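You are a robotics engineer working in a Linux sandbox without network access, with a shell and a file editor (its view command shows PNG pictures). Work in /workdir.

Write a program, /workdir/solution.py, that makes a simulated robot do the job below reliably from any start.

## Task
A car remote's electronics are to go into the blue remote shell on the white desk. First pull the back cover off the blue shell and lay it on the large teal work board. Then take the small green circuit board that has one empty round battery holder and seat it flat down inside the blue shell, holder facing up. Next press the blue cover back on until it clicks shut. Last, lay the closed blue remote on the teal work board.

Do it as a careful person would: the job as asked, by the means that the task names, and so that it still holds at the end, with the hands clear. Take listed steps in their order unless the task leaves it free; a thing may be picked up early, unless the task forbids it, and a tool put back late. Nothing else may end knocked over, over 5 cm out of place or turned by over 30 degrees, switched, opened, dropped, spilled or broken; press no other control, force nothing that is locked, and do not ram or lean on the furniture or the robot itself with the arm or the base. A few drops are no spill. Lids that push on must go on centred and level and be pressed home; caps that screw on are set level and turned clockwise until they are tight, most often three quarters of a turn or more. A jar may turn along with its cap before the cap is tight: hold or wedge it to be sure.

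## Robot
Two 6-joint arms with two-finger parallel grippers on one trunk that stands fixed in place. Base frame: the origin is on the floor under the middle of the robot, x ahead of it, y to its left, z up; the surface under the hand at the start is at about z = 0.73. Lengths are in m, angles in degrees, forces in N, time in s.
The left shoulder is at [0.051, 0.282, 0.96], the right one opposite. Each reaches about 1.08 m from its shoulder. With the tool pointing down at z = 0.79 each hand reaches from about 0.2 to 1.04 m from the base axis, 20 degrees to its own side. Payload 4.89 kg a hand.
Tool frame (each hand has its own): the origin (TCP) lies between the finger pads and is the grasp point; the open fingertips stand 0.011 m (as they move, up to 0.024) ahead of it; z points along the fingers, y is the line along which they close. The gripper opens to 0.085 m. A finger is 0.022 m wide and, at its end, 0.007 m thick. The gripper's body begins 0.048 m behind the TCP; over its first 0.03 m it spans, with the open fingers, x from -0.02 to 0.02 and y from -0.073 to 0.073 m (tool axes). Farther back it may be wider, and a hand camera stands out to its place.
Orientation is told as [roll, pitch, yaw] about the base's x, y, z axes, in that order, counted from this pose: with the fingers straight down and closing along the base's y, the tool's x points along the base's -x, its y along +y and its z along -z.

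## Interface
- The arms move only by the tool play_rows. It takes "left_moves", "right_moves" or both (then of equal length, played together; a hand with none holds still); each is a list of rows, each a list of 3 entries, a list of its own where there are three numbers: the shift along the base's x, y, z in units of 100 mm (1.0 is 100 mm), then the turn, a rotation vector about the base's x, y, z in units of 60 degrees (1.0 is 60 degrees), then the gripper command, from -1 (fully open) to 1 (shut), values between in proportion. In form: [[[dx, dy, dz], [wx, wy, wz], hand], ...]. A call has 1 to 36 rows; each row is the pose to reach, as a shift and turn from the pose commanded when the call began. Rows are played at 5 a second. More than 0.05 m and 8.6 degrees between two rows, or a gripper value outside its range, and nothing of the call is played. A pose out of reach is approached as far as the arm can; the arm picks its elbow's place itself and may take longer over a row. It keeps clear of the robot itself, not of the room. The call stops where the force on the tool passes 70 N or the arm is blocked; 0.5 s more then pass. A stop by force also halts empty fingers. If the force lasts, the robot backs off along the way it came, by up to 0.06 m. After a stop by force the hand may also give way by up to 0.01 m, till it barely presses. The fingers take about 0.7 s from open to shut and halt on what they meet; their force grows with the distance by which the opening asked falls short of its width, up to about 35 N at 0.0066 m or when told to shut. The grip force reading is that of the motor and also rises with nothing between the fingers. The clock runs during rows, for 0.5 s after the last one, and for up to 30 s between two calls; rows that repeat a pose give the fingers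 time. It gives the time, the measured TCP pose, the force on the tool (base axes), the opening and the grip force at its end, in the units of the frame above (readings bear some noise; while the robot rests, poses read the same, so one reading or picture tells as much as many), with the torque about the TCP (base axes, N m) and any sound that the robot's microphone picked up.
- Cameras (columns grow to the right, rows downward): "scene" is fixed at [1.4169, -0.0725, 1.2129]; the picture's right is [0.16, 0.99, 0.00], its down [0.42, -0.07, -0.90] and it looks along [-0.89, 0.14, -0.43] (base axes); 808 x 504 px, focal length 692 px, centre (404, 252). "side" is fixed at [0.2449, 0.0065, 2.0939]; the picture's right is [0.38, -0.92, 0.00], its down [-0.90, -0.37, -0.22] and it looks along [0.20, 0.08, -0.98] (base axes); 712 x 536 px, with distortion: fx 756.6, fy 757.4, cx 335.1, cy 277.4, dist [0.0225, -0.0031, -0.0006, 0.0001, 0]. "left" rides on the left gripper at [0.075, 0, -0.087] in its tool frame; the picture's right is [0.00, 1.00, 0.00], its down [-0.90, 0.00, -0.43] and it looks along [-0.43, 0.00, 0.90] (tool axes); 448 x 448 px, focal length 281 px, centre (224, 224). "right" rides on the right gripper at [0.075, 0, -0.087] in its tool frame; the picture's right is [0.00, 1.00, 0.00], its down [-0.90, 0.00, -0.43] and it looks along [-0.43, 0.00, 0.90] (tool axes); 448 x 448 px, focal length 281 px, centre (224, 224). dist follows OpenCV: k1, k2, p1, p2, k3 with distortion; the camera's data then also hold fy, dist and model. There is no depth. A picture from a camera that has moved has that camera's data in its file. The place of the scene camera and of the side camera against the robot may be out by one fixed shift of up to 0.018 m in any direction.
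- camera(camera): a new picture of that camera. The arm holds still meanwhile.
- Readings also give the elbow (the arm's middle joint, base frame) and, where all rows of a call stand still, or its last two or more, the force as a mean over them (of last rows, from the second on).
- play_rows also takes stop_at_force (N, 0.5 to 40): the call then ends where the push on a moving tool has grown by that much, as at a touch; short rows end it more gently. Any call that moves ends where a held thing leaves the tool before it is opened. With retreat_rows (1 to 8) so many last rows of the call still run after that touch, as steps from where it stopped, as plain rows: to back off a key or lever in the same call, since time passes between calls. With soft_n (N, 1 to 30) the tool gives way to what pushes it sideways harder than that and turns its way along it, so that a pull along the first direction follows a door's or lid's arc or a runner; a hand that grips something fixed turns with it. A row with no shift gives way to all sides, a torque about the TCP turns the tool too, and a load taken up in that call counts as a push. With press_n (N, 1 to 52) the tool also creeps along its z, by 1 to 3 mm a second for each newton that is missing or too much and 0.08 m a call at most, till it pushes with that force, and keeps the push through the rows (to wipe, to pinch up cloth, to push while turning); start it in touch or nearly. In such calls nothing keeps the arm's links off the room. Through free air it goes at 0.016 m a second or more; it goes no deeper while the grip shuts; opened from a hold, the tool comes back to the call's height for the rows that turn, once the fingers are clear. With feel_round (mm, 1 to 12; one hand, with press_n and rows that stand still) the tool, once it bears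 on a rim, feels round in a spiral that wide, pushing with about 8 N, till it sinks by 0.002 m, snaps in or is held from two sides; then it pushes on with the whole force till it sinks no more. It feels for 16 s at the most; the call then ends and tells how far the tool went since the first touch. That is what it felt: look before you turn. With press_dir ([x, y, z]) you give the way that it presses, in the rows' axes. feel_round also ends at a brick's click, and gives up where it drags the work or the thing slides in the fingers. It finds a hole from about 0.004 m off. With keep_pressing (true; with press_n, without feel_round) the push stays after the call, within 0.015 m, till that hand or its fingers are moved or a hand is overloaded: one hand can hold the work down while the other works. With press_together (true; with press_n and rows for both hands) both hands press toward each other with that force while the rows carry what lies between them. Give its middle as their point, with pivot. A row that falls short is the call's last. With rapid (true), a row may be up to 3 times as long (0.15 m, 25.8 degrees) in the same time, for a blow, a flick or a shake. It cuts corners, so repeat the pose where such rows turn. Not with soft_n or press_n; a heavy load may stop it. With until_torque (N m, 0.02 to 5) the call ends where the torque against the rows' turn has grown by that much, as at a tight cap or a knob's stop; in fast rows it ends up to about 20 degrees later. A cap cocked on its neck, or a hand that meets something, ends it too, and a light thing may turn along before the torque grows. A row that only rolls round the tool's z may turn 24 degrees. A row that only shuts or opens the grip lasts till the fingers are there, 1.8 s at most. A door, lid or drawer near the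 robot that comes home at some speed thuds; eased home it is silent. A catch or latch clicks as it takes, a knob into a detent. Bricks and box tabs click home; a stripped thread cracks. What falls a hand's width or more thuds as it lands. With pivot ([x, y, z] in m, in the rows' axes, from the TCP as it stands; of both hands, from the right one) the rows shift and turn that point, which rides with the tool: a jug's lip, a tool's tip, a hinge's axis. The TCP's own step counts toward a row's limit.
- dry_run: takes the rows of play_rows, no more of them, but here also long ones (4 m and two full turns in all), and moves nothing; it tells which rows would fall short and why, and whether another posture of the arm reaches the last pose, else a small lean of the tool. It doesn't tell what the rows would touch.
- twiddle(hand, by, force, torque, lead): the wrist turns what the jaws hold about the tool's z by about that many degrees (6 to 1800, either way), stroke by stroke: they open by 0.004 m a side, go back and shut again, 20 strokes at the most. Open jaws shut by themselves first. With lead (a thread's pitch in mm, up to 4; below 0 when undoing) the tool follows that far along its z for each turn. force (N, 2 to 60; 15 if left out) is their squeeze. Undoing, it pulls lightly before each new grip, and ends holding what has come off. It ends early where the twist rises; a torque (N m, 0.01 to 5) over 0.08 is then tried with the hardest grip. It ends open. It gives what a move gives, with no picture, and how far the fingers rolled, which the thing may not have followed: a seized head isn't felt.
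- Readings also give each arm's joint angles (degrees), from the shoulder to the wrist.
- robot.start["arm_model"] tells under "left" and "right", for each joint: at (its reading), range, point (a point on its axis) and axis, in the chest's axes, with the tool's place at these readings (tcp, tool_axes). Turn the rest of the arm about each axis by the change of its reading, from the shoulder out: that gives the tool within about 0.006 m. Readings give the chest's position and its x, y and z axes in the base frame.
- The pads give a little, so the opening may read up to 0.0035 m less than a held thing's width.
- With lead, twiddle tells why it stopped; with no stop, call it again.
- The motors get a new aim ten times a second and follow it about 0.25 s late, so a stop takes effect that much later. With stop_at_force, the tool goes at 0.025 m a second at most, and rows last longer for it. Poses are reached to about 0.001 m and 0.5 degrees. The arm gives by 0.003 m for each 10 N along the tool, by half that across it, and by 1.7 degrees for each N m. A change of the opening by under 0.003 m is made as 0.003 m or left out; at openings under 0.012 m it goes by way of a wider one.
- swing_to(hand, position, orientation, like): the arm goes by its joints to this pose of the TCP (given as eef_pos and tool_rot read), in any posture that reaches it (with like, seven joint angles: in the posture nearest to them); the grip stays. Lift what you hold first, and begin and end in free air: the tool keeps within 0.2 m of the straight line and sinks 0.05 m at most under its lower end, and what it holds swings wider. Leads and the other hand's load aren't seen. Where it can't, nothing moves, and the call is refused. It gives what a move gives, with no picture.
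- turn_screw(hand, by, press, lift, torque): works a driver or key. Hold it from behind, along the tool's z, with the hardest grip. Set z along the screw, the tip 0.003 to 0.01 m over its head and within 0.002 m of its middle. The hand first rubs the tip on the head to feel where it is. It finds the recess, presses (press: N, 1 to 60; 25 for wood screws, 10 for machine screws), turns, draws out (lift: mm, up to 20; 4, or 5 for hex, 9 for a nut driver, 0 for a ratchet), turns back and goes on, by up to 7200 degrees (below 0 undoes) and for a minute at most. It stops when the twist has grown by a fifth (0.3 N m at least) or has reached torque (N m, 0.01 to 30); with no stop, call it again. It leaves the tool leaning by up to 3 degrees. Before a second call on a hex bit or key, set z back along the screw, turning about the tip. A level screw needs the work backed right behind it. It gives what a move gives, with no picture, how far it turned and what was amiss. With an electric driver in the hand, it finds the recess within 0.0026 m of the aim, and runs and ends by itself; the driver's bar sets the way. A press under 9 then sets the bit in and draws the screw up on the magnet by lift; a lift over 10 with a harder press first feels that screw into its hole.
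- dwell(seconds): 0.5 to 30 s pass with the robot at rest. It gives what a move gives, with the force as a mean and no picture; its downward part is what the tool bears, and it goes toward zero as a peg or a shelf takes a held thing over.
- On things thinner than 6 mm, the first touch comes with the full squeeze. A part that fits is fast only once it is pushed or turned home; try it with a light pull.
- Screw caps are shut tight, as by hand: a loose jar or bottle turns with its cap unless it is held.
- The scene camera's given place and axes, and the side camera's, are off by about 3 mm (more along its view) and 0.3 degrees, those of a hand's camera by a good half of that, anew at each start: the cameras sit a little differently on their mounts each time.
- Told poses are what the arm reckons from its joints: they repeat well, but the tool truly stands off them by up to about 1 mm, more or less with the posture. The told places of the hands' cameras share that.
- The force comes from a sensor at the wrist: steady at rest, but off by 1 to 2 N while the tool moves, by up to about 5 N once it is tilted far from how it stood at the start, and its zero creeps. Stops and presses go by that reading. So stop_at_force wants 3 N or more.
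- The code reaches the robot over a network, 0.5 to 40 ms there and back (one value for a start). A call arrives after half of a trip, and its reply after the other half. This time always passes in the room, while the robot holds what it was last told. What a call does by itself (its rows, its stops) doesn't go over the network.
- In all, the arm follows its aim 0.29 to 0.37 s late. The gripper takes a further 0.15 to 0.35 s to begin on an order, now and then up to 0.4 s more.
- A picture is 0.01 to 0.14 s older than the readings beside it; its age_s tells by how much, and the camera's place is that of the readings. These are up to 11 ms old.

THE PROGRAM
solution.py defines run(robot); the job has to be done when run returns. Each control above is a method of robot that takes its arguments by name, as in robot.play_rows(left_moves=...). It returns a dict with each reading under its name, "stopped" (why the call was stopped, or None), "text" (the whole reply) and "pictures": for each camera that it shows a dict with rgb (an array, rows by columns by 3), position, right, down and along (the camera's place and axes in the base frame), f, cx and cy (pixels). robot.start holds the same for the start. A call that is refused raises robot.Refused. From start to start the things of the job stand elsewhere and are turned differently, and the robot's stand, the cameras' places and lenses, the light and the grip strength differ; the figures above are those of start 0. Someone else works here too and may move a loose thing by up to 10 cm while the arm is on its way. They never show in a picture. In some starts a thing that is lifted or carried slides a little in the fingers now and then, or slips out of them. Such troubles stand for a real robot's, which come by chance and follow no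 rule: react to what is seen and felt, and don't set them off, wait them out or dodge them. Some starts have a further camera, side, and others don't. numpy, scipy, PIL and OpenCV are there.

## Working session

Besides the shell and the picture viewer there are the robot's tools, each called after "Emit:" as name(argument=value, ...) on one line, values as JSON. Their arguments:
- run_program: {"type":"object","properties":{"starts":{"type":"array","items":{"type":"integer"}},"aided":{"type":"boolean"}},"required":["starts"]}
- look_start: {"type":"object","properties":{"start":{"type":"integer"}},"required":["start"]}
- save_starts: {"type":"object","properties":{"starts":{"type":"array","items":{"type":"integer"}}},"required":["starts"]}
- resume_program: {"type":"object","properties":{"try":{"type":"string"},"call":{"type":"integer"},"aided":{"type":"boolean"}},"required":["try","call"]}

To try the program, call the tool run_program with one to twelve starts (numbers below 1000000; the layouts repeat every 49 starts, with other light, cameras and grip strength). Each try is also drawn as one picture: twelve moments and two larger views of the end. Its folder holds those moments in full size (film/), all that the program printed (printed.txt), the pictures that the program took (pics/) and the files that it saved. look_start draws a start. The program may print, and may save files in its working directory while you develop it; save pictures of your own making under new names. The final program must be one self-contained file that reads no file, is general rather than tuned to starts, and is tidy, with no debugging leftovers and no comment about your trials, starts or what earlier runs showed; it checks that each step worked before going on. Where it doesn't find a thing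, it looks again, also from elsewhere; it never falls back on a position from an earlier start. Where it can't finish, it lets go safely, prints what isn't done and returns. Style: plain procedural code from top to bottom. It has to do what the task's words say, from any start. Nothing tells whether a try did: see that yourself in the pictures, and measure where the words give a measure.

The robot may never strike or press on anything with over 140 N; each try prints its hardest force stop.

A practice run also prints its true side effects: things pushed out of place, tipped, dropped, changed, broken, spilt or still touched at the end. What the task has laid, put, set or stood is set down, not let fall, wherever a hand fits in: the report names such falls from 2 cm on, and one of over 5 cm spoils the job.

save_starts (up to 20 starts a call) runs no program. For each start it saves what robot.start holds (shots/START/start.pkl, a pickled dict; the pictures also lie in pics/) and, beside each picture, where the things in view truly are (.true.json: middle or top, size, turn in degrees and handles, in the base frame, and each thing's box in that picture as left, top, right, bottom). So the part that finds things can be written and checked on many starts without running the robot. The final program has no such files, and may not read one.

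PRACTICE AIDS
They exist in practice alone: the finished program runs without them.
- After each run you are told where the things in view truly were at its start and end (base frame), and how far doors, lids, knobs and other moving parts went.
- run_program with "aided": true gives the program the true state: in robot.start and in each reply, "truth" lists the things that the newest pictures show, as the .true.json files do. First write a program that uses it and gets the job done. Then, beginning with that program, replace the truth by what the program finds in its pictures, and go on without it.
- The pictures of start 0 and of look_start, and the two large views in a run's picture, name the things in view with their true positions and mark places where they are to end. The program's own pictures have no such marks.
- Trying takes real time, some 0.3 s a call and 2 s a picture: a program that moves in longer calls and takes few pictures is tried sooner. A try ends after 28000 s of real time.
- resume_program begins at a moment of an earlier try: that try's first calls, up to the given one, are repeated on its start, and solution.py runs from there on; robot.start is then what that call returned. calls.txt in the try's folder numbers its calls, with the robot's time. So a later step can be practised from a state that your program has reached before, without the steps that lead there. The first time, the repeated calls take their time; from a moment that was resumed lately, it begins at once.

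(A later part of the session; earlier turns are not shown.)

Emit:
run_program(starts=[144,145,146,117,118,120,121,122,123,124,125,126], aided=false)

```text
start 144: the program ran to its end; ended at 325 s after 216 calls; force stops 0; side effects: none; picture: runs/031_start144/film.png
truly, at the start (base frame, m): new remote shell middle [0.587, -0.14, 0.735], turned -180.0 degrees; work board middle [0.605, 0.185, 0.736], turned 178.0 degrees; grey remote's circuit board middle [0.694, -0.112, 0.732], turned -145.0 degrees; blue remote's front shell top [0.58, -0.14, 0.736], turned -180.0 degrees; bag of spare parts middle [0.75, 0.329, 0.771]; small plastic bag middle [0.563, 0.165, 0.744]; small plastic bag middle [0.558, 0.248, 0.744]; open plastic bag middle [0.55, 0.357, 0.789]; signal tester button middle [0.686, -0.325, 0.755], slid to -0.0 (shut 0.0, open 0.002); signal tester middle [0.68, -0.325, 0.741], turned -90.0 degrees; cell tester button middle [0.671, -0.415, 0.755], slid to -0.0 (shut 0.0, open 0.002); plastic job tag middle [0.682, -0.23, 0.731], turned -94.0 degrees; cell tester middle [0.665, -0.415, 0.742], turned -90.0 degrees; plastic job tag middle [0.729, -0.218, 0.731], turned -87.0 degrees; coin cell middle [0.542, -0.365, 0.736], turned -90.0 degrees; remote back cover middle [0.58, -0.14, 0.742], turned -180.0 degrees
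truly, at the end (base frame, m): new remote shell middle [0.685, 0.09, 0.747], turned 178.0 degrees; work board middle [0.605, 0.185, 0.736], turned 178.0 degrees; grey remote's circuit board middle [0.678, 0.089, 0.75], turned 178.0 degrees; blue remote's front shell top [0.678, 0.09, 0.748], turned 178.0 degrees; open plastic bag middle [0.55, 0.357, 0.789]; small plastic bag middle [0.558, 0.248, 0.744]; coin cell middle [0.542, -0.425, 0.736], turned -90.0 degrees; coin cell middle [0.539, -0.395, 0.736], turned -90.0 degrees; cell tray middle [0.54, -0.395, 0.733], turned 90.0 degrees; coin cell middle [0.542, -0.365, 0.736], turned -90.0 degrees; small plastic bag middle [0.563, 0.165, 0.744]; remote shell middle [0.607, -0.519, 0.741], turned 176.0 degrees; cell tester button middle [0.671, -0.415, 0.755], slid to -0.0 (shut 0.0, open 0.002); cell tester middle [0.665, -0.415, 0.742], turned -90.0 degrees; remote shell middle [0.607, -0.577, 0.741], turned 1.0 degrees; signal tester button middle [0.686, -0.325, 0.755], slid to -0.0 (shut 0.0, open 0.002)
truly, parts that move: signal tester button slides from 0 (shut) to 2 (open) mm: -0 at the start, -0 to -0 on the way, -0 at the end; cell tester button slides from 0 (shut) to 2 (open) mm: -0 at the start, -0 to -0 on the way, -0 at the end; spares box latch turns from 0 (shut) to 80 (open) degrees: -0 at the start, -0 to -0 on the way, -0 at the end; grey remote cell clip slides from 0 (shut) to 3 (open) mm: -0 at the start, -0 to -0 on the way, -0 at the end
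The closed remote lies on the work board.

start 145: the program ran to its end; ended at 516 s after 300 calls; force stops 0; side effects: none; picture: runs/031_start145/film.png
truly, at the start (base frame, m): new remote shell middle [0.637, -0.09, 0.735], turned -180.0 degrees; work board middle [0.63, 0.235, 0.736], turned -178.0 degrees; grey remote's circuit board middle [0.56, -0.149, 0.732], turned 17.0 degrees; blue remote's front shell top [0.63, -0.09, 0.736], turned -180.0 degrees; coin cell middle [0.592, -0.315, 0.736], turned -90.0 degrees; coin cell middle [0.589, -0.345, 0.736], turned -90.0 degrees; cell tray middle [0.59, -0.345, 0.733], turned 90.0 degrees; coin cell middle [0.592, -0.375, 0.736], turned -90.0 degrees; cell tester button middle [0.721, -0.365, 0.755], slid to -0.0 (shut 0.0, open 0.002); cell tester middle [0.715, -0.365, 0.742], turned -90.0 degrees; signal tester button middle [0.736, -0.275, 0.755], slid to -0.0 (shut 0.0, open 0.002); remote shell middle [0.657, -0.469, 0.741], turned 176.0 degrees; small plastic bag middle [0.613, 0.215, 0.744]; signal tester middle [0.73, -0.275, 0.741], turned -90.0 degrees; small plastic bag middle [0.608, 0.298, 0.744]; remote shell middle [0.657, -0.527, 0.741], turned 1.0 degrees
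truly, at the end (base frame, m): new remote shell middle [0.718, -0.063, 0.735], turned 179.0 degrees; work board middle [0.63, 0.235, 0.736], turned -178.0 degrees; grey remote's circuit board middle [0.711, -0.062, 0.738], turned 179.0 degrees; blue remote's front shell top [0.711, -0.063, 0.736], turned 179.0 degrees; open plastic bag middle [0.6, 0.419, 0.788]; small plastic bag middle [0.608, 0.298, 0.744]; small plastic bag middle [0.613, 0.215, 0.744]; coin cell middle [0.592, -0.375, 0.736], turned -90.0 degrees; coin cell middle [0.589, -0.345, 0.736], turned -90.0 degrees; cell tray middle [0.59, -0.345, 0.733], turned 90.0 degrees; coin cell middle [0.592, -0.315, 0.736], turned -90.0 degrees; remote shell middle [0.657, -0.469, 0.741], turned 176.0 degrees; spares box latch middle [0.608, -0.585, 0.757], turned to -0.0 degrees (shut 0.0, open 80.0); remote shell middle [0.657, -0.527, 0.741], turned 1.0 degrees; cell tester button middle [0.721, -0.365, 0.755], slid to -0.0 (shut 0.0, open 0.002); cell tester middle [0.715, -0.365, 0.742], turned -90.0 degrees
truly, parts that move: cell tester button slides from 0 (shut) to 2 (open) mm: -0 at the start, -0 to -0 on the way, -0 at the end; signal tester button slides from 0 (shut) to 2 (open) mm: -0 at the start, -0 to -0 on the way, -0 at the end; spares box latch turns from 0 (shut) to 80 (open) degrees: -0 at the start, -0 to -0 on the way, -0 at the end; grey remote cell clip slides from 0 (shut) to 3 (open) mm: -0 at the start, -0 to -0 on the way, -0 at the end; spares box lid turns from 0 (shut) to 175 (open) degrees: -0 at the start, -0 to -0 on the way, -0 at the end
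Setback: the cover slipped out of the fingers
Setback: the cover slipped out of the fingers
Setback: the cover is not to be seen
Setback: the cover is not to be seen
Setback: the cover is not to be seen
Setback: the cover is not to be seen
Setback: the cover is not to be seen
Setback: the cover is not to be seen
Not done: lay the cover on the work board; press the cover on; lay the remote on the work board

start 146: the program ran to its end; ended at 320 s after 207 calls; force stops 0; side effects: none; picture: runs/031_start146/film.png
truly, at the start (base frame, m): new remote shell middle [0.637, -0.14, 0.735], turned -180.0 degrees; work board middle [0.631, 0.204, 0.736], turned 114.0 degrees; grey remote's circuit board middle [0.652, -0.219, 0.732], turned -14.0 degrees; blue remote's front shell top [0.63, -0.14, 0.736], turned -180.0 degrees; coin cell middle [0.592, -0.365, 0.736], turned -90.0 degrees; coin cell middle [0.589, -0.395, 0.736], turned -90.0 degrees; cell tray middle [0.59, -0.395, 0.733], turned 90.0 degrees; coin cell middle [0.592, -0.425, 0.736], turned -90.0 degrees; small plastic bag middle [0.613, 0.165, 0.744]; signal tester button middle [0.736, -0.325, 0.755], slid to -0.0 (shut 0.0, open 0.002); cell tester button middle [0.721, -0.415, 0.755], slid to -0.0 (shut 0.0, open 0.002); signal tester middle [0.73, -0.325, 0.741], turned -90.0 degrees; small plastic bag middle [0.608, 0.248, 0.744]; cell tester middle [0.715, -0.415, 0.742], turned -90.0 degrees; remote back cover middle [0.63, -0.14, 0.742], turned -180.0 degrees; open plastic bag middle [0.6, 0.355, 0.789]
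truly, at the end (base frame, m): new remote shell middle [0.613, 0.032, 0.747], turned 179.0 degrees; work board middle [0.631, 0.204, 0.736], turned 114.0 degrees; grey remote's circuit board middle [0.606, 0.032, 0.75], turned 179.0 degrees; blue remote's front shell top [0.606, 0.032, 0.748], turned 179.0 degrees; open plastic bag middle [0.6, 0.355, 0.789]; small plastic bag middle [0.608, 0.248, 0.744]; coin cell middle [0.592, -0.425, 0.736], turned -90.0 degrees; coin cell middle [0.589, -0.395, 0.736], turned -90.0 degrees; cell tray middle [0.59, -0.395, 0.733], turned 90.0 degrees; coin cell middle [0.592, -0.365, 0.736], turned -90.0 degrees; small plastic bag middle [0.613, 0.165, 0.744]; remote shell middle [0.657, -0.519, 0.741], turned 176.0 degrees; cell tester button middle [0.721, -0.415, 0.755], slid to -0.0 (shut 0.0, open 0.002); cell tester middle [0.715, -0.415, 0.742], turned -90.0 degrees; remote shell middle [0.657, -0.577, 0.741], turned 1.0 degrees; spares box latch middle [0.608, -0.635, 0.757], turned to -0.0 degrees (shut 0.0, open 80.0)
truly, parts that move: signal tester button slides from 0 (shut) to 2 (open) mm: -0 at the start, -0 to -0 on the way, -0 at the end; cell tester button slides from 0 (shut) to 2 (open) mm: -0 at the start, -0 to -0 on the way, -0 at the end; grey remote cell clip slides from 0 (shut) to 3 (open) mm: -0 at the start, -0 to -0 on the way, -0 at the end; spares box latch turns from 0 (shut) to 80 (open) degrees: -0 at the start, -0 to -0 on the way, -0 at the end
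The closed remote lies on the work board.

start 117: the program ran to its end; ended at 300 s after 207 calls; force stops 0; side effects: none; picture: runs/031_start117/film.png
truly, at the start (base frame, m): new remote shell middle [0.587, -0.04, 0.735], turned -180.0 degrees; work board middle [0.593, 0.217, 0.736], turned 8.0 degrees; grey remote's circuit board middle [0.551, -0.116, 0.732], turned -50.0 degrees; blue remote's front shell top [0.58, -0.04, 0.736], turned -180.0 degrees; bag of spare parts middle [0.75, 0.429, 0.765]; small plastic bag middle [0.558, 0.348, 0.744]; open plastic bag middle [0.55, 0.455, 0.777]; cell tester button middle [0.671, -0.315, 0.755], slid to -0.0 (shut 0.0, open 0.002); small plastic bag middle [0.563, 0.265, 0.744]; signal tester button middle [0.686, -0.225, 0.755], slid to -0.0 (shut 0.0, open 0.002); cell tester middle [0.665, -0.315, 0.742], turned -90.0 degrees; used cell pot middle [0.772, -0.34, 0.753], turned -90.0 degrees; signal tester middle [0.68, -0.225, 0.741], turned -90.0 degrees; thin coin cell middle [0.772, -0.328, 0.735], turned -90.0 degrees; remote shell middle [0.693, -0.419, 0.741], turned 3.0 degrees; thin coin cell middle [0.772, -0.352, 0.735], turned -90.0 degrees
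truly, at the end (base frame, m): new remote shell middle [0.569, 0.117, 0.747], turned 180.0 degrees; work board middle [0.593, 0.217, 0.736], turned 8.0 degrees; grey remote's circuit board middle [0.563, 0.117, 0.75], turned 180.0 degrees; blue remote's front shell top [0.562, 0.117, 0.748], turned 180.0 degrees; small plastic bag middle [0.563, 0.265, 0.744]; small plastic bag middle [0.558, 0.348, 0.744]; spares box latch middle [0.558, -0.535, 0.757], turned to -0.0 degrees (shut 0.0, open 80.0); remote shell middle [0.607, -0.419, 0.741], turned 176.0 degrees; coin cell middle [0.542, -0.325, 0.736], turned -90.0 degrees; remote shell middle [0.607, -0.477, 0.741], turned 1.0 degrees; open plastic bag middle [0.55, 0.455, 0.777]; coin cell middle [0.539, -0.295, 0.736], turned -90.0 degrees; cell tray middle [0.54, -0.295, 0.733], turned 90.0 degrees; remote back cover middle [0.562, 0.117, 0.754], turned -180.0 degrees; spares box lid middle [0.65, -0.535, 0.766], turned to -0.0 degrees (shut 0.0, open 175.0); remote shell middle [0.607, -0.535, 0.741], turned -3.0 degrees
truly, parts that move: cell tester button slides from 0 (shut) to 2 (open) mm: -0 at the start, -0 to -0 on the way, -0 at the end; signal tester button slides from 0 (shut) to 2 (open) mm: -0 at the start, -0 to -0 on the way, -0 at the end; spares box latch turns from 0 (shut) to 80 (open) degrees: -0 at the start, -0 to -0 on the way, -0 at the end; spares box lid turns from 0 (shut) to 175 (open) degrees: -0 at the start, -0 to -0 on the way, -0 at the end; grey remote cell clip slides from 0 (shut) to 3 (open) mm: -0 at the start, -0 to -0 on the way, -0 at the end
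The closed remote lies on the work board.

start 118: the program ran to its end; ended at 311 s after 204 calls; force stops 0; side effects: none; picture: runs/031_start118/film.png
truly, at the start (base frame, m): new remote shell middle [0.537, -0.09, 0.735], turned -180.0 degrees; work board middle [0.527, 0.22, 0.736], turned -79.0 degrees; grey remote's circuit board middle [0.549, -0.19, 0.732], turned 85.0 degrees; blue remote's front shell top [0.53, -0.09, 0.736], turned -180.0 degrees; coin cell middle [0.492, -0.315, 0.736], turned -90.0 degrees; coin cell middle [0.489, -0.345, 0.736], turned -90.0 degrees; cell tester button middle [0.621, -0.365, 0.755], slid to -0.0 (shut 0.0, open 0.002); cell tray middle [0.49, -0.345, 0.733], turned 90.0 degrees; signal tester button middle [0.636, -0.275, 0.755], slid to -0.0 (shut 0.0, open 0.002); coin cell middle [0.492, -0.375, 0.736], turned -90.0 degrees; cell tester middle [0.615, -0.365, 0.742], turned -90.0 degrees; small plastic bag middle [0.512, 0.213, 0.744]; signal tester middle [0.63, -0.275, 0.741], turned -90.0 degrees; small plastic bag middle [0.508, 0.297, 0.744]; remote shell middle [0.557, -0.469, 0.741], turned 176.0 degrees; plastic job tag middle [0.632, -0.18, 0.731], turned -94.0 degrees
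truly, at the end (base frame, m): new remote shell middle [0.512, 0.06, 0.747], turned 180.0 degrees; work board middle [0.527, 0.22, 0.736], turned -79.0 degrees; grey remote's circuit board middle [0.505, 0.061, 0.75], turned 179.0 degrees; blue remote's front shell top [0.505, 0.06, 0.748], turned 180.0 degrees; open plastic bag middle [0.5, 0.401, 0.789]; small plastic bag middle [0.508, 0.297, 0.744]; small plastic bag middle [0.512, 0.213, 0.744]; coin cell middle [0.492, -0.375, 0.736], turned -90.0 degrees; remote shell middle [0.557, -0.469, 0.741], turned 176.0 degrees; coin cell middle [0.489, -0.345, 0.736], turned -90.0 degrees; cell tray middle [0.49, -0.345, 0.733], turned 90.0 degrees; cell tester button middle [0.621, -0.365, 0.755], slid to -0.0 (shut 0.0, open 0.002); coin cell middle [0.492, -0.315, 0.736], turned -90.0 degrees; remote shell middle [0.557, -0.527, 0.741], turned 1.0 degrees; cell tester middle [0.615, -0.365, 0.742], turned -90.0 degrees; spares box latch middle [0.507, -0.585, 0.757], turned to -0.0 degrees (shut 0.0, open 80.0)
truly, parts that move: cell tester button slides from 0 (shut) to 2 (open) mm: -0 at the start, -0 to -0 on the way, -0 at the end; signal tester button slides from 0 (shut) to 2 (open) mm: -0 at the start, -0 to -0 on the way, -0 at the end; spares box latch turns from 0 (shut) to 80 (open) degrees: -0 at the start, -0 to -0 on the way, -0 at the end; spares box lid turns from 0 (shut) to 175 (open) degrees: -0 at the start, -0 to -0 on the way, -0 at the end; grey remote cell clip slides from 0 (shut) to 3 (open) mm: -0 at the start, -0 to -0 on the way, -0 at the end
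The closed remote lies on the work board.

start 120: the program ran to its end; ended at 311 s after 216 calls; force stops 0; side effects: none; picture: runs/031_start120/film.png
truly, at the start (base frame, m): new remote shell middle [0.537, -0.09, 0.735], turned -180.0 degrees; work board middle [0.481, 0.223, 0.736], turned 5.0 degrees; grey remote's circuit board middle [0.638, -0.05, 0.732], turned 103.0 degrees; blue remote's front shell top [0.53, -0.09, 0.736], turned -180.0 degrees; signal tester button middle [0.636, -0.275, 0.755], slid to -0.0 (shut 0.0, open 0.002); signal tester middle [0.63, -0.275, 0.741], turned -90.0 degrees; cell tester button middle [0.621, -0.365, 0.755], slid to -0.0 (shut 0.0, open 0.002); bag of spare parts middle [0.702, 0.377, 0.767]; cell tester middle [0.615, -0.365, 0.742], turned -90.0 degrees; plastic job tag middle [0.632, -0.18, 0.731], turned -94.0 degrees; coin cell middle [0.492, -0.315, 0.736], turned -90.0 degrees; coin cell middle [0.489, -0.345, 0.736], turned -90.0 degrees; cell tray middle [0.49, -0.345, 0.733], turned 90.0 degrees; plastic job tag middle [0.679, -0.168, 0.731], turned -87.0 degrees; coin cell middle [0.492, -0.375, 0.736], turned -90.0 degrees; used cell pot middle [0.722, -0.39, 0.753], turned -90.0 degrees
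truly, at the end (base frame, m): new remote shell middle [0.636, 0.142, 0.747], turned 180.0 degrees; work board middle [0.481, 0.223, 0.736], turned 5.0 degrees; grey remote's circuit board middle [0.629, 0.142, 0.75], turned 180.0 degrees; blue remote's front shell top [0.629, 0.142, 0.748], turned 180.0 degrees; small plastic bag middle [0.508, 0.298, 0.744]; open plastic bag middle [0.5, 0.417, 0.786]; small plastic bag middle [0.513, 0.215, 0.744]; coin cell middle [0.492, -0.375, 0.736], turned -90.0 degrees; remote shell middle [0.557, -0.469, 0.741], turned 176.0 degrees; coin cell middle [0.489, -0.345, 0.736], turned -90.0 degrees; cell tray middle [0.49, -0.345, 0.733], turned 90.0 degrees; cell tester button middle [0.621, -0.365, 0.755], slid to -0.0 (shut 0.0, open 0.002); coin cell middle [0.492, -0.315, 0.736], turned -90.0 degrees; remote shell middle [0.557, -0.527, 0.741], turned 1.0 degrees; cell tester middle [0.615, -0.365, 0.742], turned -90.0 degrees; spares box latch middle [0.507, -0.585, 0.757], turned to -0.0 degrees (shut 0.0, open 80.0)
truly, parts that move: signal tester button slides from 0 (shut) to 2 (open) mm: -0 at the start, -0 to -0 on the way, -0 at the end; cell tester button slides from 0 (shut) to 2 (open) mm: -0 at the start, -0 to -0 on the way, -0 at the end; spares box lid turns from 0 (shut) to 175 (open) degrees: -0 at the start, -0 to -0 on the way, -0 at the end; grey remote cell clip slides from 0 (shut) to 3 (open) mm: -0 at the start, -0 to -0 on the way, -0 at the end; spares box latch turns from 0 (shut) to 80 (open) degrees: -0 at the start, -0 to -0 on the way, -0 at the end
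The closed remote lies on the work board.

start 121: the program ran to its end; ended at 365 s after 239 calls; force stops 0; side effects: none; picture: runs/031_start121/film.png
truly, at the start (base frame, m): new remote shell middle [0.537, -0.04, 0.735], turned -180.0 degrees; work board middle [0.512, 0.299, 0.736], turned 34.0 degrees; grey remote's circuit board middle [0.505, -0.182, 0.732], turned 124.0 degrees; blue remote's front shell top [0.53, -0.04, 0.736], turned -180.0 degrees; cell tester button middle [0.621, -0.315, 0.755], slid to -0.0 (shut 0.0, open 0.002); signal tester button middle [0.636, -0.225, 0.755], slid to -0.0 (shut 0.0, open 0.002); signal tester middle [0.63, -0.225, 0.741], turned -90.0 degrees; cell tester middle [0.615, -0.315, 0.742], turned -90.0 degrees; used cell pot middle [0.722, -0.34, 0.753], turned -90.0 degrees; thin coin cell middle [0.722, -0.328, 0.735], turned -90.0 degrees; thin coin cell middle [0.722, -0.352, 0.735], turned -90.0 degrees; remote shell middle [0.643, -0.419, 0.741], turned 3.0 degrees; bag of spare parts middle [0.702, 0.427, 0.767]; plastic job tag middle [0.632, -0.13, 0.731], turned -94.0 degrees; coin cell middle [0.492, -0.265, 0.736], turned -90.0 degrees; coin cell middle [0.489, -0.295, 0.736], turned -90.0 degrees
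truly, at the end (base frame, m): new remote shell middle [0.452, 0.141, 0.747], turned 180.0 degrees; work board middle [0.512, 0.299, 0.736], turned 34.0 degrees; grey remote's circuit board middle [0.445, 0.14, 0.75], turned 179.0 degrees; blue remote's front shell top [0.446, 0.141, 0.748], turned 180.0 degrees; small plastic bag middle [0.513, 0.265, 0.744]; remote shell middle [0.557, -0.419, 0.741], turned 176.0 degrees; small plastic bag middle [0.508, 0.348, 0.744]; spares box latch middle [0.507, -0.535, 0.757], turned to -0.0 degrees (shut 0.0, open 80.0); remote shell middle [0.557, -0.477, 0.741], turned 1.0 degrees; open plastic bag middle [0.5, 0.455, 0.789]; coin cell middle [0.492, -0.325, 0.736], turned -90.0 degrees; spares box lid middle [0.6, -0.535, 0.766], turned to -0.0 degrees (shut 0.0, open 175.0); remote shell middle [0.557, -0.535, 0.741], turned -3.0 degrees; coin cell middle [0.489, -0.295, 0.736], turned -90.0 degrees; remote back cover middle [0.446, 0.141, 0.754], turned 180.0 degrees; cell tester button middle [0.621, -0.315, 0.755], slid to -0.0 (shut 0.0, open 0.002)
truly, parts that move: cell tester button slides from 0 (shut) to 2 (open) mm: -0 at the start, -0 to -0 on the way, -0 at the end; signal tester button slides from 0 (shut) to 2 (open) mm: -0 at the start, -0 to -0 on the way, -0 at the end; spares box lid turns from 0 (shut) to 175 (open) degrees: -0 at the start, -0 to -0 on the way, -0 at the end; grey remote cell clip slides from 0 (shut) to 3 (open) mm: -0 at the start, -0 to -0 on the way, -0 at the end; spares box latch turns from 0 (shut) to 80 (open) degrees: -0 at the start, -0 to -0 on the way, -0 at the end
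Setback: the circuit board slipped out of the fingers
The closed remote lies on the work board.

start 122: the program ran to its end; ended at 315 s after 222 calls; force stops 0; side effects: none; picture: runs/031_start122/film.png
truly, at the start (base frame, m): new remote shell middle [0.637, -0.09, 0.735], turned -180.0 degrees; work board middle [0.597, 0.227, 0.736], turned -73.0 degrees; grey remote's circuit board middle [0.604, -0.229, 0.732], turned -178.0 degrees; blue remote's front shell top [0.63, -0.09, 0.736], turned -180.0 degrees; cell tester button middle [0.721, -0.365, 0.755], slid to -0.0 (shut 0.0, open 0.002); cell tester middle [0.715, -0.365, 0.742], turned -90.0 degrees; signal tester button middle [0.736, -0.275, 0.755], slid to -0.0 (shut 0.0, open 0.002); signal tester middle [0.73, -0.275, 0.741], turned -90.0 degrees; coin cell middle [0.592, -0.375, 0.736], turned -90.0 degrees; coin cell middle [0.589, -0.345, 0.736], turned -90.0 degrees; remote shell middle [0.657, -0.469, 0.741], turned 176.0 degrees; coin cell middle [0.592, -0.315, 0.736], turned -90.0 degrees; cell tray middle [0.59, -0.345, 0.733], turned 90.0 degrees; remote shell middle [0.743, -0.469, 0.741], turned 3.0 degrees; used cell pot middle [0.822, -0.39, 0.753], turned -90.0 degrees; thin coin cell middle [0.822, -0.378, 0.735], turned -90.0 degrees
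truly, at the end (base frame, m): new remote shell middle [0.588, 0.065, 0.747], turned 180.0 degrees; work board middle [0.597, 0.227, 0.736], turned -73.0 degrees; grey remote's circuit board middle [0.581, 0.065, 0.75], turned -179.0 degrees; blue remote's front shell top [0.581, 0.065, 0.748], turned 180.0 degrees; open plastic bag middle [0.6, 0.405, 0.789]; small plastic bag middle [0.608, 0.298, 0.744]; small plastic bag middle [0.613, 0.215, 0.744]; coin cell middle [0.592, -0.375, 0.736], turned -90.0 degrees; coin cell middle [0.589, -0.345, 0.736], turned -90.0 degrees; cell tray middle [0.59, -0.345, 0.733], turned 90.0 degrees; coin cell middle [0.592, -0.315, 0.736], turned -90.0 degrees; remote shell middle [0.657, -0.469, 0.741], turned 176.0 degrees; spares box latch middle [0.607, -0.585, 0.757], turned to -0.0 degrees (shut 0.0, open 80.0); remote shell middle [0.657, -0.527, 0.741], turned 1.0 degrees; remote back cover middle [0.581, 0.065, 0.754], turned 180.0 degrees; cell tester button middle [0.721, -0.365, 0.755], slid to -0.0 (shut 0.0, open 0.002)
truly, parts that move: cell tester button slides from 0 (shut) to 2 (open) mm: -0 at the start, -0 to -0 on the way, -0 at the end; signal tester button slides from 0 (shut) to 2 (open) mm: -0 at the start, -0 to -0 on the way, -0 at the end; spares box latch turns from 0 (shut) to 80 (open) degrees: -0 at the start, -0 to -0 on the way, -0 at the end; grey remote cell clip slides from 0 (shut) to 3 (open) mm: -0 at the start, -0 to -0 on the way, -0 at the end
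The closed remote lies on the work board.

start 123: the program ran to its end; ended at 295 s after 204 calls; force stops 0; side effects: none; picture: runs/031_start123/film.png
truly, at the start (base frame, m): new remote shell middle [0.587, -0.09, 0.735], turned -180.0 degrees; work board middle [0.51, 0.187, 0.736], turned 166.0 degrees; grey remote's circuit board middle [0.7, -0.087, 0.732], turned 27.0 degrees; blue remote's front shell top [0.58, -0.09, 0.736], turned -180.0 degrees; signal tester button middle [0.686, -0.275, 0.755], slid to -0.0 (shut 0.0, open 0.002); cell tester button middle [0.671, -0.365, 0.755], slid to -0.0 (shut 0.0, open 0.002); signal tester middle [0.68, -0.275, 0.741], turned -90.0 degrees; small plastic bag middle [0.558, 0.298, 0.744]; small plastic bag middle [0.563, 0.215, 0.744]; cell tester middle [0.665, -0.365, 0.742], turned -90.0 degrees; open plastic bag middle [0.548, 0.41, 0.777]; used cell pot middle [0.772, -0.39, 0.753], turned -90.0 degrees; thin coin cell middle [0.772, -0.378, 0.735], turned -90.0 degrees; plastic job tag middle [0.682, -0.18, 0.731], turned -94.0 degrees; thin coin cell middle [0.772, -0.402, 0.735], turned -90.0 degrees; coin cell middle [0.542, -0.315, 0.736], turned -90.0 degrees
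truly, at the end (base frame, m): new remote shell middle [0.623, 0.063, 0.747], turned -179.0 degrees; work board middle [0.51, 0.187, 0.736], turned 166.0 degrees; grey remote's circuit board middle [0.615, 0.062, 0.75], turned -180.0 degrees; blue remote's front shell top [0.616, 0.063, 0.748], turned -179.0 degrees; small plastic bag middle [0.558, 0.298, 0.744]; open plastic bag middle [0.548, 0.41, 0.777]; small plastic bag middle [0.563, 0.215, 0.744]; coin cell middle [0.542, -0.375, 0.736], turned -90.0 degrees; coin cell middle [0.539, -0.345, 0.736], turned -90.0 degrees; cell tray middle [0.54, -0.345, 0.733], turned 90.0 degrees; remote shell middle [0.607, -0.469, 0.741], turned 176.0 degrees; coin cell middle [0.542, -0.315, 0.736], turned -90.0 degrees; remote shell middle [0.607, -0.527, 0.741], turned 1.0 degrees; spares box latch middle [0.558, -0.585, 0.757], turned to -0.0 degrees (shut 0.0, open 80.0); cell tester button middle [0.671, -0.365, 0.755], slid to -0.0 (shut 0.0, open 0.002); cell tester middle [0.665, -0.365, 0.742], turned -90.0 degrees
truly, parts that move: signal tester button slides from 0 (shut) to 2 (open) mm: -0 at the start, -0 to -0 on the way, -0 at the end; cell tester button slides from 0 (shut) to 2 (open) mm: -0 at the start, -0 to -0 on the way, -0 at the end; spares box lid turns from 0 (shut) to 175 (open) degrees: -0 at the start, -0 to -0 on the way, -0 at the end; grey remote cell clip slides from 0 (shut) to 3 (open) mm: -0 at the start, -0 to -0 on the way, -0 at the end; spares box latch turns from 0 (shut) to 80 (open) degrees: -0 at the start, -0 to -0 on the way, -0 at the end
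The closed remote lies on the work board.

start 124: the program ran to its end; ended at 314 s after 212 calls; force stops 0; side effects: none; picture: runs/031_start124/film.png
truly, at the start (base frame, m): new remote shell middle [0.587, -0.09, 0.735], turned -180.0 degrees; work board middle [0.492, 0.241, 0.736], turned 74.0 degrees; grey remote's circuit board middle [0.593, -0.18, 0.732], turned -44.0 degrees; blue remote's front shell top [0.58, -0.09, 0.736], turned -180.0 degrees; small plastic bag middle [0.563, 0.215, 0.744]; small plastic bag middle [0.558, 0.298, 0.744]; open plastic bag middle [0.55, 0.405, 0.789]; cell tester button middle [0.671, -0.365, 0.755], slid to -0.0 (shut 0.0, open 0.002); bag of spare parts middle [0.751, 0.379, 0.765]; cell tester middle [0.665, -0.365, 0.742], turned -90.0 degrees; signal tester button middle [0.686, -0.275, 0.755], slid to -0.0 (shut 0.0, open 0.002); coin cell middle [0.539, -0.345, 0.736], turned -90.0 degrees; coin cell middle [0.542, -0.375, 0.736], turned -90.0 degrees; coin cell middle [0.542, -0.315, 0.736], turned -90.0 degrees; cell tray middle [0.54, -0.345, 0.733], turned 90.0 degrees; signal tester middle [0.68, -0.275, 0.741], turned -90.0 degrees
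truly, at the end (base frame, m): new remote shell middle [0.549, 0.073, 0.747], turned 180.0 degrees; work board middle [0.492, 0.241, 0.736], turned 74.0 degrees; grey remote's circuit board middle [0.542, 0.073, 0.75], turned -180.0 degrees; blue remote's front shell top [0.542, 0.073, 0.748], turned 180.0 degrees; open plastic bag middle [0.55, 0.405, 0.789]; small plastic bag middle [0.558, 0.298, 0.744]; small plastic bag middle [0.563, 0.215, 0.744]; coin cell middle [0.542, -0.375, 0.736], turned -90.0 degrees; coin cell middle [0.539, -0.345, 0.736], turned -90.0 degrees; cell tray middle [0.54, -0.345, 0.733], turned 90.0 degrees; remote shell middle [0.607, -0.469, 0.741], turned 176.0 degrees; coin cell middle [0.542, -0.315, 0.736], turned -90.0 degrees; remote shell middle [0.607, -0.527, 0.741], turned 1.0 degrees; spares box latch middle [0.558, -0.585, 0.757], turned to -0.0 degrees (shut 0.0, open 80.0); cell tester button middle [0.671, -0.365, 0.755], slid to -0.0 (shut 0.0, open 0.002); cell tester middle [0.665, -0.365, 0.742], turned -90.0 degrees
truly, parts that move: cell tester button slides from 0 (shut) to 2 (open) mm: -0 at the start, -0 to -0 on the way, -0 at the end; signal tester button slides from 0 (shut) to 2 (open) mm: -0 at the start, -0 to -0 on the way, -0 at the end; spares box latch turns from 0 (shut) to 80 (open) degrees: -0 at the start, -0 to -0 on the way, -0 at the end; spares box lid turns from 0 (shut) to 175 (open) degrees: -0 at the start, -0 to -0 on the way, -0 at the end; grey remote cell clip slides from 0 (shut) to 3 (open) mm: -0 at the start, -0 to -0 on the way, -0 at the end
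The closed remote lies on the work board.

start 125: the program ran to its end; ended at 549 s after 374 calls; force stops 0; side effects: none; picture: runs/031_start125/film.png
truly, at the start (base frame, m): new remote shell middle [0.637, -0.09, 0.735], turned -180.0 degrees; work board middle [0.616, 0.263, 0.736], turned -7.0 degrees; grey remote's circuit board middle [0.572, -0.16, 0.732], turned -166.0 degrees; blue remote's front shell top [0.63, -0.09, 0.736], turned -180.0 degrees; signal tester button middle [0.736, -0.275, 0.755], slid to -0.0 (shut 0.0, open 0.002); open plastic bag middle [0.6, 0.405, 0.789]; signal tester middle [0.73, -0.275, 0.741], turned -90.0 degrees; small plastic bag middle [0.608, 0.298, 0.744]; small plastic bag middle [0.613, 0.215, 0.744]; cell tester button middle [0.721, -0.365, 0.755], slid to -0.0 (shut 0.0, open 0.002); plastic job tag middle [0.732, -0.18, 0.731], turned -94.0 degrees; coin cell middle [0.592, -0.315, 0.736], turned -90.0 degrees; cell tester middle [0.715, -0.365, 0.742], turned -90.0 degrees; remote back cover middle [0.63, -0.09, 0.742], turned -180.0 degrees; coin cell middle [0.589, -0.345, 0.736], turned -90.0 degrees; plastic job tag middle [0.779, -0.168, 0.731], turned -87.0 degrees
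truly, at the end (base frame, m): new remote shell middle [0.756, 0.153, 0.747], turned 180.0 degrees; work board middle [0.616, 0.265, 0.736], turned -6.0 degrees; grey remote's circuit board middle [0.749, 0.153, 0.75], turned -180.0 degrees; blue remote's front shell top [0.749, 0.153, 0.748], turned 180.0 degrees; open plastic bag middle [0.6, 0.406, 0.789]; small plastic bag middle [0.608, 0.299, 0.744]; small plastic bag middle [0.613, 0.216, 0.744]; coin cell middle [0.592, -0.375, 0.736], turned -90.0 degrees; coin cell middle [0.589, -0.345, 0.736], turned -90.0 degrees; cell tray middle [0.59, -0.345, 0.733], turned 90.0 degrees; coin cell middle [0.592, -0.315, 0.736], turned -90.0 degrees; remote shell middle [0.657, -0.469, 0.741], turned 176.0 degrees; spares box latch middle [0.607, -0.585, 0.757], turned to -0.0 degrees (shut 0.0, open 80.0); remote shell middle [0.657, -0.527, 0.741], turned 1.0 degrees; cell tester button middle [0.721, -0.365, 0.755], slid to -0.0 (shut 0.0, open 0.002); cell tester middle [0.715, -0.365, 0.742], turned -90.0 degrees
truly, parts that move: signal tester button slides from 0 (shut) to 2 (open) mm: -0 at the start, -0 to -0 on the way, -0 at the end; cell tester button slides from 0 (shut) to 2 (open) mm: -0 at the start, -0 to -0 on the way, -0 at the end; spares box latch turns from 0 (shut) to 80 (open) degrees: -0 at the start, -0 to -0 on the way, -0 at the end; grey remote cell clip slides from 0 (shut) to 3 (open) mm: -0 at the start, -0 to -0 on the way, -0 at the end; spares box lid turns from 0 (shut) to 175 (open) degrees: -0 at the start, -0 to -0 on the way, -0 at the end
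Setback: the cover slipped out of the fingers
Setback: the fingers have no proper hold of the cover
Setback: stopped in row 2 (left hand): the held thing left the tool; the commanded pose is now the measured one
Setback: the fingers had no room beside the cover
Setback: the circuit board slipped out of the fingers
The closed remote lies on the work board.

start 126: the program ran to its end; ended at 307 s after 208 calls; force stops 0; side effects: none; picture: runs/031_start126/film.png
truly, at the start (base frame, m): new remote shell middle [0.537, -0.09, 0.735], turned -180.0 degrees; work board middle [0.507, 0.264, 0.736], turned 75.0 degrees; grey remote's circuit board middle [0.533, -0.155, 0.732], turned 178.0 degrees; blue remote's front shell top [0.53, -0.09, 0.736], turned -180.0 degrees; bag of spare parts middle [0.703, 0.376, 0.769]; used cell pot middle [0.722, -0.39, 0.753], turned -90.0 degrees; open plastic bag middle [0.499, 0.405, 0.789]; cell tester button middle [0.621, -0.365, 0.755], slid to -0.0 (shut 0.0, open 0.002); thin coin cell middle [0.722, -0.378, 0.735], turned -90.0 degrees; thin coin cell middle [0.722, -0.402, 0.735], turned -90.0 degrees; tape roll middle [0.892, 0.342, 0.75], turned 90.0 degrees; small plastic bag middle [0.508, 0.298, 0.744]; signal tester button middle [0.636, -0.275, 0.755], slid to -0.0 (shut 0.0, open 0.002); cell tester middle [0.615, -0.365, 0.742], turned -90.0 degrees; remote shell middle [0.643, -0.469, 0.741], turned 3.0 degrees; signal tester middle [0.63, -0.275, 0.741], turned -90.0 degrees
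truly, at the end (base frame, m): new remote shell middle [0.564, 0.095, 0.747], turned 180.0 degrees; work board middle [0.507, 0.264, 0.736], turned 75.0 degrees; grey remote's circuit board middle [0.558, 0.095, 0.75], turned 180.0 degrees; blue remote's front shell top [0.557, 0.095, 0.748], turned 180.0 degrees; open plastic bag middle [0.499, 0.405, 0.789]; small plastic bag middle [0.508, 0.298, 0.744]; small plastic bag middle [0.513, 0.215, 0.744]; coin cell middle [0.492, -0.375, 0.736], turned -90.0 degrees; remote shell middle [0.557, -0.469, 0.741], turned 176.0 degrees; coin cell middle [0.489, -0.345, 0.736], turned -90.0 degrees; cell tray middle [0.49, -0.345, 0.733], turned 90.0 degrees; cell tester button middle [0.621, -0.365, 0.755], slid to -0.0 (shut 0.0, open 0.002); coin cell middle [0.492, -0.315, 0.736], turned -90.0 degrees; remote shell middle [0.557, -0.527, 0.741], turned 1.0 degrees; cell tester middle [0.615, -0.365, 0.742], turned -90.0 degrees; spares box latch middle [0.508, -0.585, 0.757], turned to -0.0 degrees (shut 0.0, open 80.0)
truly, parts that move: cell tester button slides from 0 (shut) to 2 (open) mm: -0 at the start, -0 to -0 on the way, -0 at the end; signal tester button slides from 0 (shut) to 2 (open) mm: -0 at the start, -0 to -0 on the way, -0 at the end; spares box lid turns from 0 (shut) to 175 (open) degrees: -0 at the start, -0 to -0 on the way, -0 at the end; grey remote cell clip slides from 0 (shut) to 3 (open) mm: -0 at the start, -0 to -0 on the way, -0 at the end; spares box latch turns from 0 (shut) to 80 (open) degrees: -0 at the start, -0 to -0 on the way, -0 at the end
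The closed remote lies on the work board.
```

View /workdir/runs/031_start145/film.png

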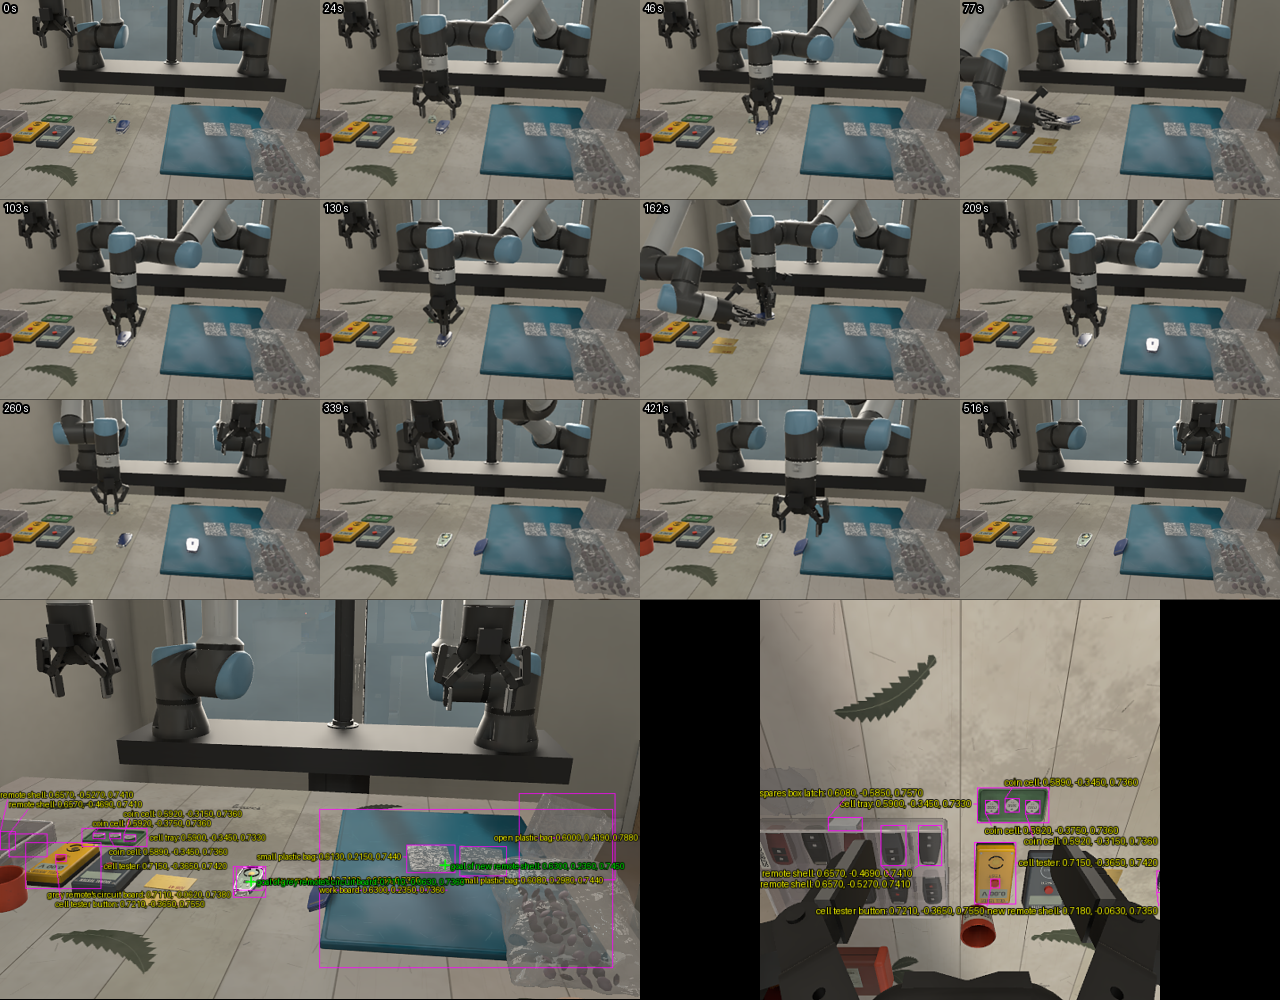

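```bash
cd /workdir/runs/031_start145; ls; ls pics | grep png | tr '\n' ' '; echo; sed -n 140,230p calls.txt | cut -c1-200
```

```text
calls.txt
film
film.png
pics
printed.txt
solution.py
000_left.png 000_right.png 000_scene.png 000_side.png 003_left.png 006_left.png 008_left.png 010_left.png 013_left.png 015_left.png 018_left.png 020_left.png 023_left.png 025_left.png 027_left.png 041_left.png 044_left.png 063_left.png 081_left.png 083_left.png 085_left.png 088_left.png 090_left.png 092_left.png 095_left.png 097_left.png 109_left.png 113_left.png 148_left.png 150_left.png 152_left.png 157_right.png 159_right.png 161_right.png 163_right.png 165_right.png 167_right.png 169_right.png 172_right.png 174_right.png 176_right.png 178_right.png 181_right.png 183_right.png 188_right.png 193_right.png 195_right.png 197_right.png 199_right.png 201_right.png 204_right.png 206_right.png 211_right.png 213_right.png 215_right.png 221_left.png 223_left.png 225_left.png 236_left.png 243_left.png 245_left.png 247_left.png 250_left.png 252_left.png 254_left.png 256_left.png 260_left.png 262_left.png 264_left.png 266_left.png 268_left.png 271_left.png 273_left.png 276_left.png 278_left.png 280_left.png 283_left.png 285_left.png 287_left.png 289_left.png 291_left.png 296_left.png 298_left.png 300_left.png 302_left.png 304_left.png 306_left.png 309_left.png 311_left.png 314_left.png 316_left.png 318_left.png 320_left.png 323_left.png 325_left.png 327_left.png 330_left.png 332_left.png 334_left.png 337_left.png 339_left.png 341_left.png 343_left.png 
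140 238.2 s play_rows
141 238.2 s camera
142 239.8 s play_rows
143 239.9 s camera
144 241.4 s play_rows
145 241.4 s camera
146 245.6 s play_rows
147 245.7 s camera
148 247.3 s play_rows
149 247.3 s camera
150 248.8 s play_rows
151 248.8 s camera
152 251.3 s play_rows
153 253.4 s play_rows
154 256.4 s play_rows
155 258.5 s play_rows
156 258.5 s camera
157 260.4 s play_rows
158 265.1 s play_rows
159 266.4 s play_rows
160 266.4 s camera
161 268.5 s play_rows
162 268.5 s camera
163 270.8 s play_rows
164 270.9 s camera
165 272.8 s play_rows
166 272.8 s camera
167 274.1 s play_rows
168 274.1 s camera
169 275.4 s play_rows
170 275.5 s camera
171 276.8 s play_rows
172 276.8 s camera
173 279.0 s play_rows
174 280.8 s play_rows
175 282.3 s play_rows
176 284.2 s play_rows
177 284.2 s camera
178 285.9 s play_rows
179 285.9 s camera
180 287.4 s play_rows
181 287.4 s camera
182 288.9 s play_rows
183 293.6 s play_rows
184 294.8 s play_rows
185 297.7 s play_rows
186 297.7 s camera
187 299.3 s play_rows
188 299.4 s camera
189 300.9 s play_rows
190 300.9 s camera
191 302.9 s play_rows
192 305.0 s play_rows
193 308.0 s play_rows
194 308.9 s play_rows
195 311.1 s play_rows
196 313.2 s play_rows
197 314.9 s play_rows
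198 316.1 s play_rows
199 318.2 s play_rows
200 318.2 s camera
201 319.8 s play_rows
202 321.7 s play_rows
203 323.7 s dwell
204 325.1 s play_rows
205 327.4 s play_rows
206 327.4 s camera
207 330.7 s play_rows
208 330.7 s camera
209 334.7 s play_rows
210 334.7 s camera
211 338.9 s play_rows
212 338.9 s camera
213 341.9 s play_rows
214 341.9 s camera
215 346.3 s play_rows
216 346.4 s camera
217 351.1 s play_rows
218 351.1 s camera
219 354.9 s dwell
220 357.6 s play_rows
221 357.6 s camera
222 360.8 s play_rows
223 360.8 s camera
224 364.9 s play_rows
225 364.9 s camera
226 369.2 s play_rows
227 369.2 s camera
228 372.2 s play_rows
229 372.2 s camera
230 376.6 s play_rows
```

```bash
cd /workdir/dev; cat mm.py; cat ed.py; cat wrap.py; cat inject.py; cat preset.py; ls
```

```text
import sys,cv2,glob,pickle,numpy as np
# mm.py out scale ncol files...
out,sc,nc=sys.argv[1],float(sys.argv[2]),int(sys.argv[3]); ims=[]
for f in sys.argv[4:]:
    im=pickle.load(open(f,'rb'))['pic']['rgb'] if f.endswith('pkl') else cv2.imread(f)[...,::-1]
    im=cv2.resize(np.ascontiguousarray(im).astype(np.uint8),(int(448*sc),int(448*sc)),interpolation=cv2.INTER_AREA)
    cv2.putText(im,f.split('/')[-1][:-4],(3,15),0,0.5,(255,0,0),1); ims.append(im)
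while len(ims)%nc: ims.append(ims[0]*0)
cv2.imwrite(out,np.vstack([np.hstack(ims[k:k+nc]) for k in range(0,len(ims),nc)])[...,::-1])
s=open('/workdir/dev/src.py').read()
def rep(a,b,n=1):
    global s
    assert s.count(a)==n,(a,s.count(a))
    s=s.replace(a,b)
def between(a,b,new):
    global s
    i=s.index(a); j=s.index(b,i); s=s[:i]+new+s[j:]
def save(): open('/workdir/dev/src.py','w').write(s)


# ======== development wrapper
np.set_printoptions(precision=1, suppress=True, linewidth=200)
_T = {'cover': 'remote back cover', 'pcb': "grey remote's circuit board", 'shell': 'new remote shell'}
_D = {'n': 0}
def _true(part):
    T = {t['name']: t for t in state['readings'].get('truth', [])}
    t = T.get(_T[part])
    if t is None: return None
    c = np.array(t['centre'], float)
    if part == 'shell':
        c[:2] = T["blue remote's front shell"]['top'][:2] if "blue remote's front shell" in T else c[:2] + 0.007 * heading(t['yaw'])[:2]
    c[2] = t['foot_top_z'][1] - REMOTE_TOP if part == 'cover' else t['foot_top_z'][0]
    return level(c, t['yaw']), t['tilt']
def _mm(p): return np.array([p[0] * 1e3, p[1] * 1e3, p[2] * 1e3, wrap(p[3])])
_print = print
def _say(*a):
    with open('log.txt', 'a') as f: _print('%.0f p%d' % (state['readings']['time_s'], _D['n']), *a, file=f)
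def print(*a):
    _say('**', *a); 'drop' in str(a) or _print(' '.join(map(str, a))[:70])
def _cmp(part, pose):
    t = _true(part)
    return '%s %s' % (part, _mm(pose)) + (' T%s' % pose[4:] if tilt(pose) else '') + ('' if t is None else ' err %s tilt %s' % (_mm(pose - t[0]), t[1]))
def _hook(name, after):
    f = globals()[name]
    def g(*a, **k):
        r = f(*a, **k); after(r, *a, **k); return r
    globals()[name] = g
_hook('picture', lambda r, *a: _D.update(n=_D['n'] + 1))
_hook('locate_for_grasp', lambda r, h, p: _say('grasp', _cmp(p, r), 'shift', state['camera shift'][h] * 1e3))
_hook('measure', lambda r, h, p, *a: r is None and _say('not measured', p))
_hook('pick', lambda r, p, *a: _say('picked', _cmp(p, carried_pose(GRASPS[p]['hand'])), 'w %.1f' % (opening(GRASPS[p]['hand']) * 1e3)))
_hook('sight_shell', lambda r, *a, **k: _say('sight', _cmp('shell', r)))
_hook('seen_in_hand', lambda r, h: _say('held', _cmp(state['held'][h]['part'], r)))
_hook('free_place', lambda r, h, s, *a: _say('free', s, _mm(r)))
_hook('board_share', lambda r, pic, p: _say('board %.2f' % r, _cmp('cover', p)))
_hook('fit_onto', lambda r, h, *a: _say('placed z %.1f' % (tcp(h)[2] * 1e3 - 35), *['%s %s %s' % (p, _mm(_true(p)[0]), _true(p)[1]) for p in _T if _true(p)]))
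def _around(r, pics, pcb):
    shell, share = fit(pics, 'shell', raised(pcb, -SHELL_FLOOR), 0.002, slack=0.001)
    _say('around', r is not None, '%.2f' % share, _mm(pcb - shell), 'z %.1f' % (pcb[2] * 1e3), pcb[4:], _true('pcb') and _true('pcb')[1])
_hook('shell_around', _around)
def _play(r, h, rows, **k):
    heard = [l for l in state['readings']['text'].splitlines() if l.startswith('heard')]
    if heard: _say(heard, k, 'F', _D.get('F'))
    _D['F'] = state['readings'][h + '_contact_force']
_hook('play', _play)
_sih = seen_in_hand
def seen_in_hand(h):
    _D['fits'] = []
    try: return _sih(h)
    finally:
        g, (p, s) = _D['fits'][-1]; _say('  slide', _mm(p - g)[[0, 1, 3]], '%.2f' % s)
_hook('fit', lambda r, pics, part, g, *a, **k: _D.setdefault('fits', []).append((np.array(g), r)))

# ======== drops for testing the recovery
_real_play = play
_I = {'n': 0, 'rng': None}
def play(hand, rows, **options):
    rows = list(rows)
    if _I['rng'] is None: _I['rng'] = np.random.default_rng(int(abs(state['readings']['left_eef_pos'][0]) * 1e4) + SEED)
    rng = _I['rng']; length = np.linalg.norm(rows[-1][0][:2]) + 0.3 * abs(rows[-1][0][2]) + np.linalg.norm(rows[-1][1]) / 1500
    held = state['held'].get(hand)
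    sh = state['last seen'].get('shell'); near = 0.12 if held and sh is not None and np.linalg.norm((tcp(hand) - sh[:3])[:2]) < 0.07 else 0
    if held and not (hand == RIGHT and leaning()) and not options and _I['n'] < DROPS and rng.random() < RATE[held['part']] * length + near:
        k = int(rng.integers(0, max(1, len(rows) - 2))); _I['n'] += 1
        w = opening(hand) + 0.012
        rows = (rows + rows[-1:] * 3)[:k + 3]
        moves = [[(10 * s).tolist(), (t / 60).tolist(), 1.0 if j < k else 1 - 2 * w / FULL_OPENING] for j, (s, t) in enumerate(rows)]
        state['readings'] = state['robot'].play_rows(**{hand + '_moves': moves}); state['yaw'][hand] = attitude(hand)[0]
        state['readings'] = state['robot'].play_rows(**{hand + '_moves': [[[0, 0, 0], [0, 0, 0], 1.0]] * 4})
        _say('DROP', held['part'], 'open' if state['open'] else '', tcp(hand) * 1e3, *['%s %s %s' % (p, _mm(_true(p)[0]), _true(p)[1]) for p in _T if _true(p)])
        raise Setback('drop %d %s' % (_I['n'], held['part']))
    return _real_play(hand, rows, **options)
SEED, DROPS, RATE = 2, 5, {"cover": 1.0, "shell": 2.0, "pcb": 2.0}


_sl = steps_left
def steps_left():
    if not state.get('preset'):
        state['preset'] = True; state['open'] = state['laid'] = True; state['set down'] |= {'cover', 'shell'}
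        state['rest']['pcb'] = level([0.638, -0.05, 0.73], 103); state['rest']['cover'] = level([0.64, 0.178, 0.742], 180)
        state['yaw'] = {h: state['readings'][h + '_tool_rot'][2] for h in (LEFT, RIGHT)}
    return _sl()
base.py
build.py
calL.pkl
calR.pkl
collect.py
colors.py
crops.py
data.py
e1.py
ed.py
f1.py
f10.py
f11.py
f2.py
f3.py
f4.py
f5.py
f6.py
f7.py
f8.py
f9.py
fitdev.py
inject.py
kin.py
lib.py
m_right.png
m_side.png
mm.py
mont.py
ortho.py
pm.py
preset.py
src.py
src_v1.py
src_v2.py
src_v3.py
summ.py
t1.py
t10.py
t11.py
t12.py
t13.py
t14.py
t15.py
t2.py
t3.py
t4.py
t5.py
t6.py
t7.py
t8.py
t9.py
t_cover.py
t_cover2.py
v.png
v2.png
wrap.py
```

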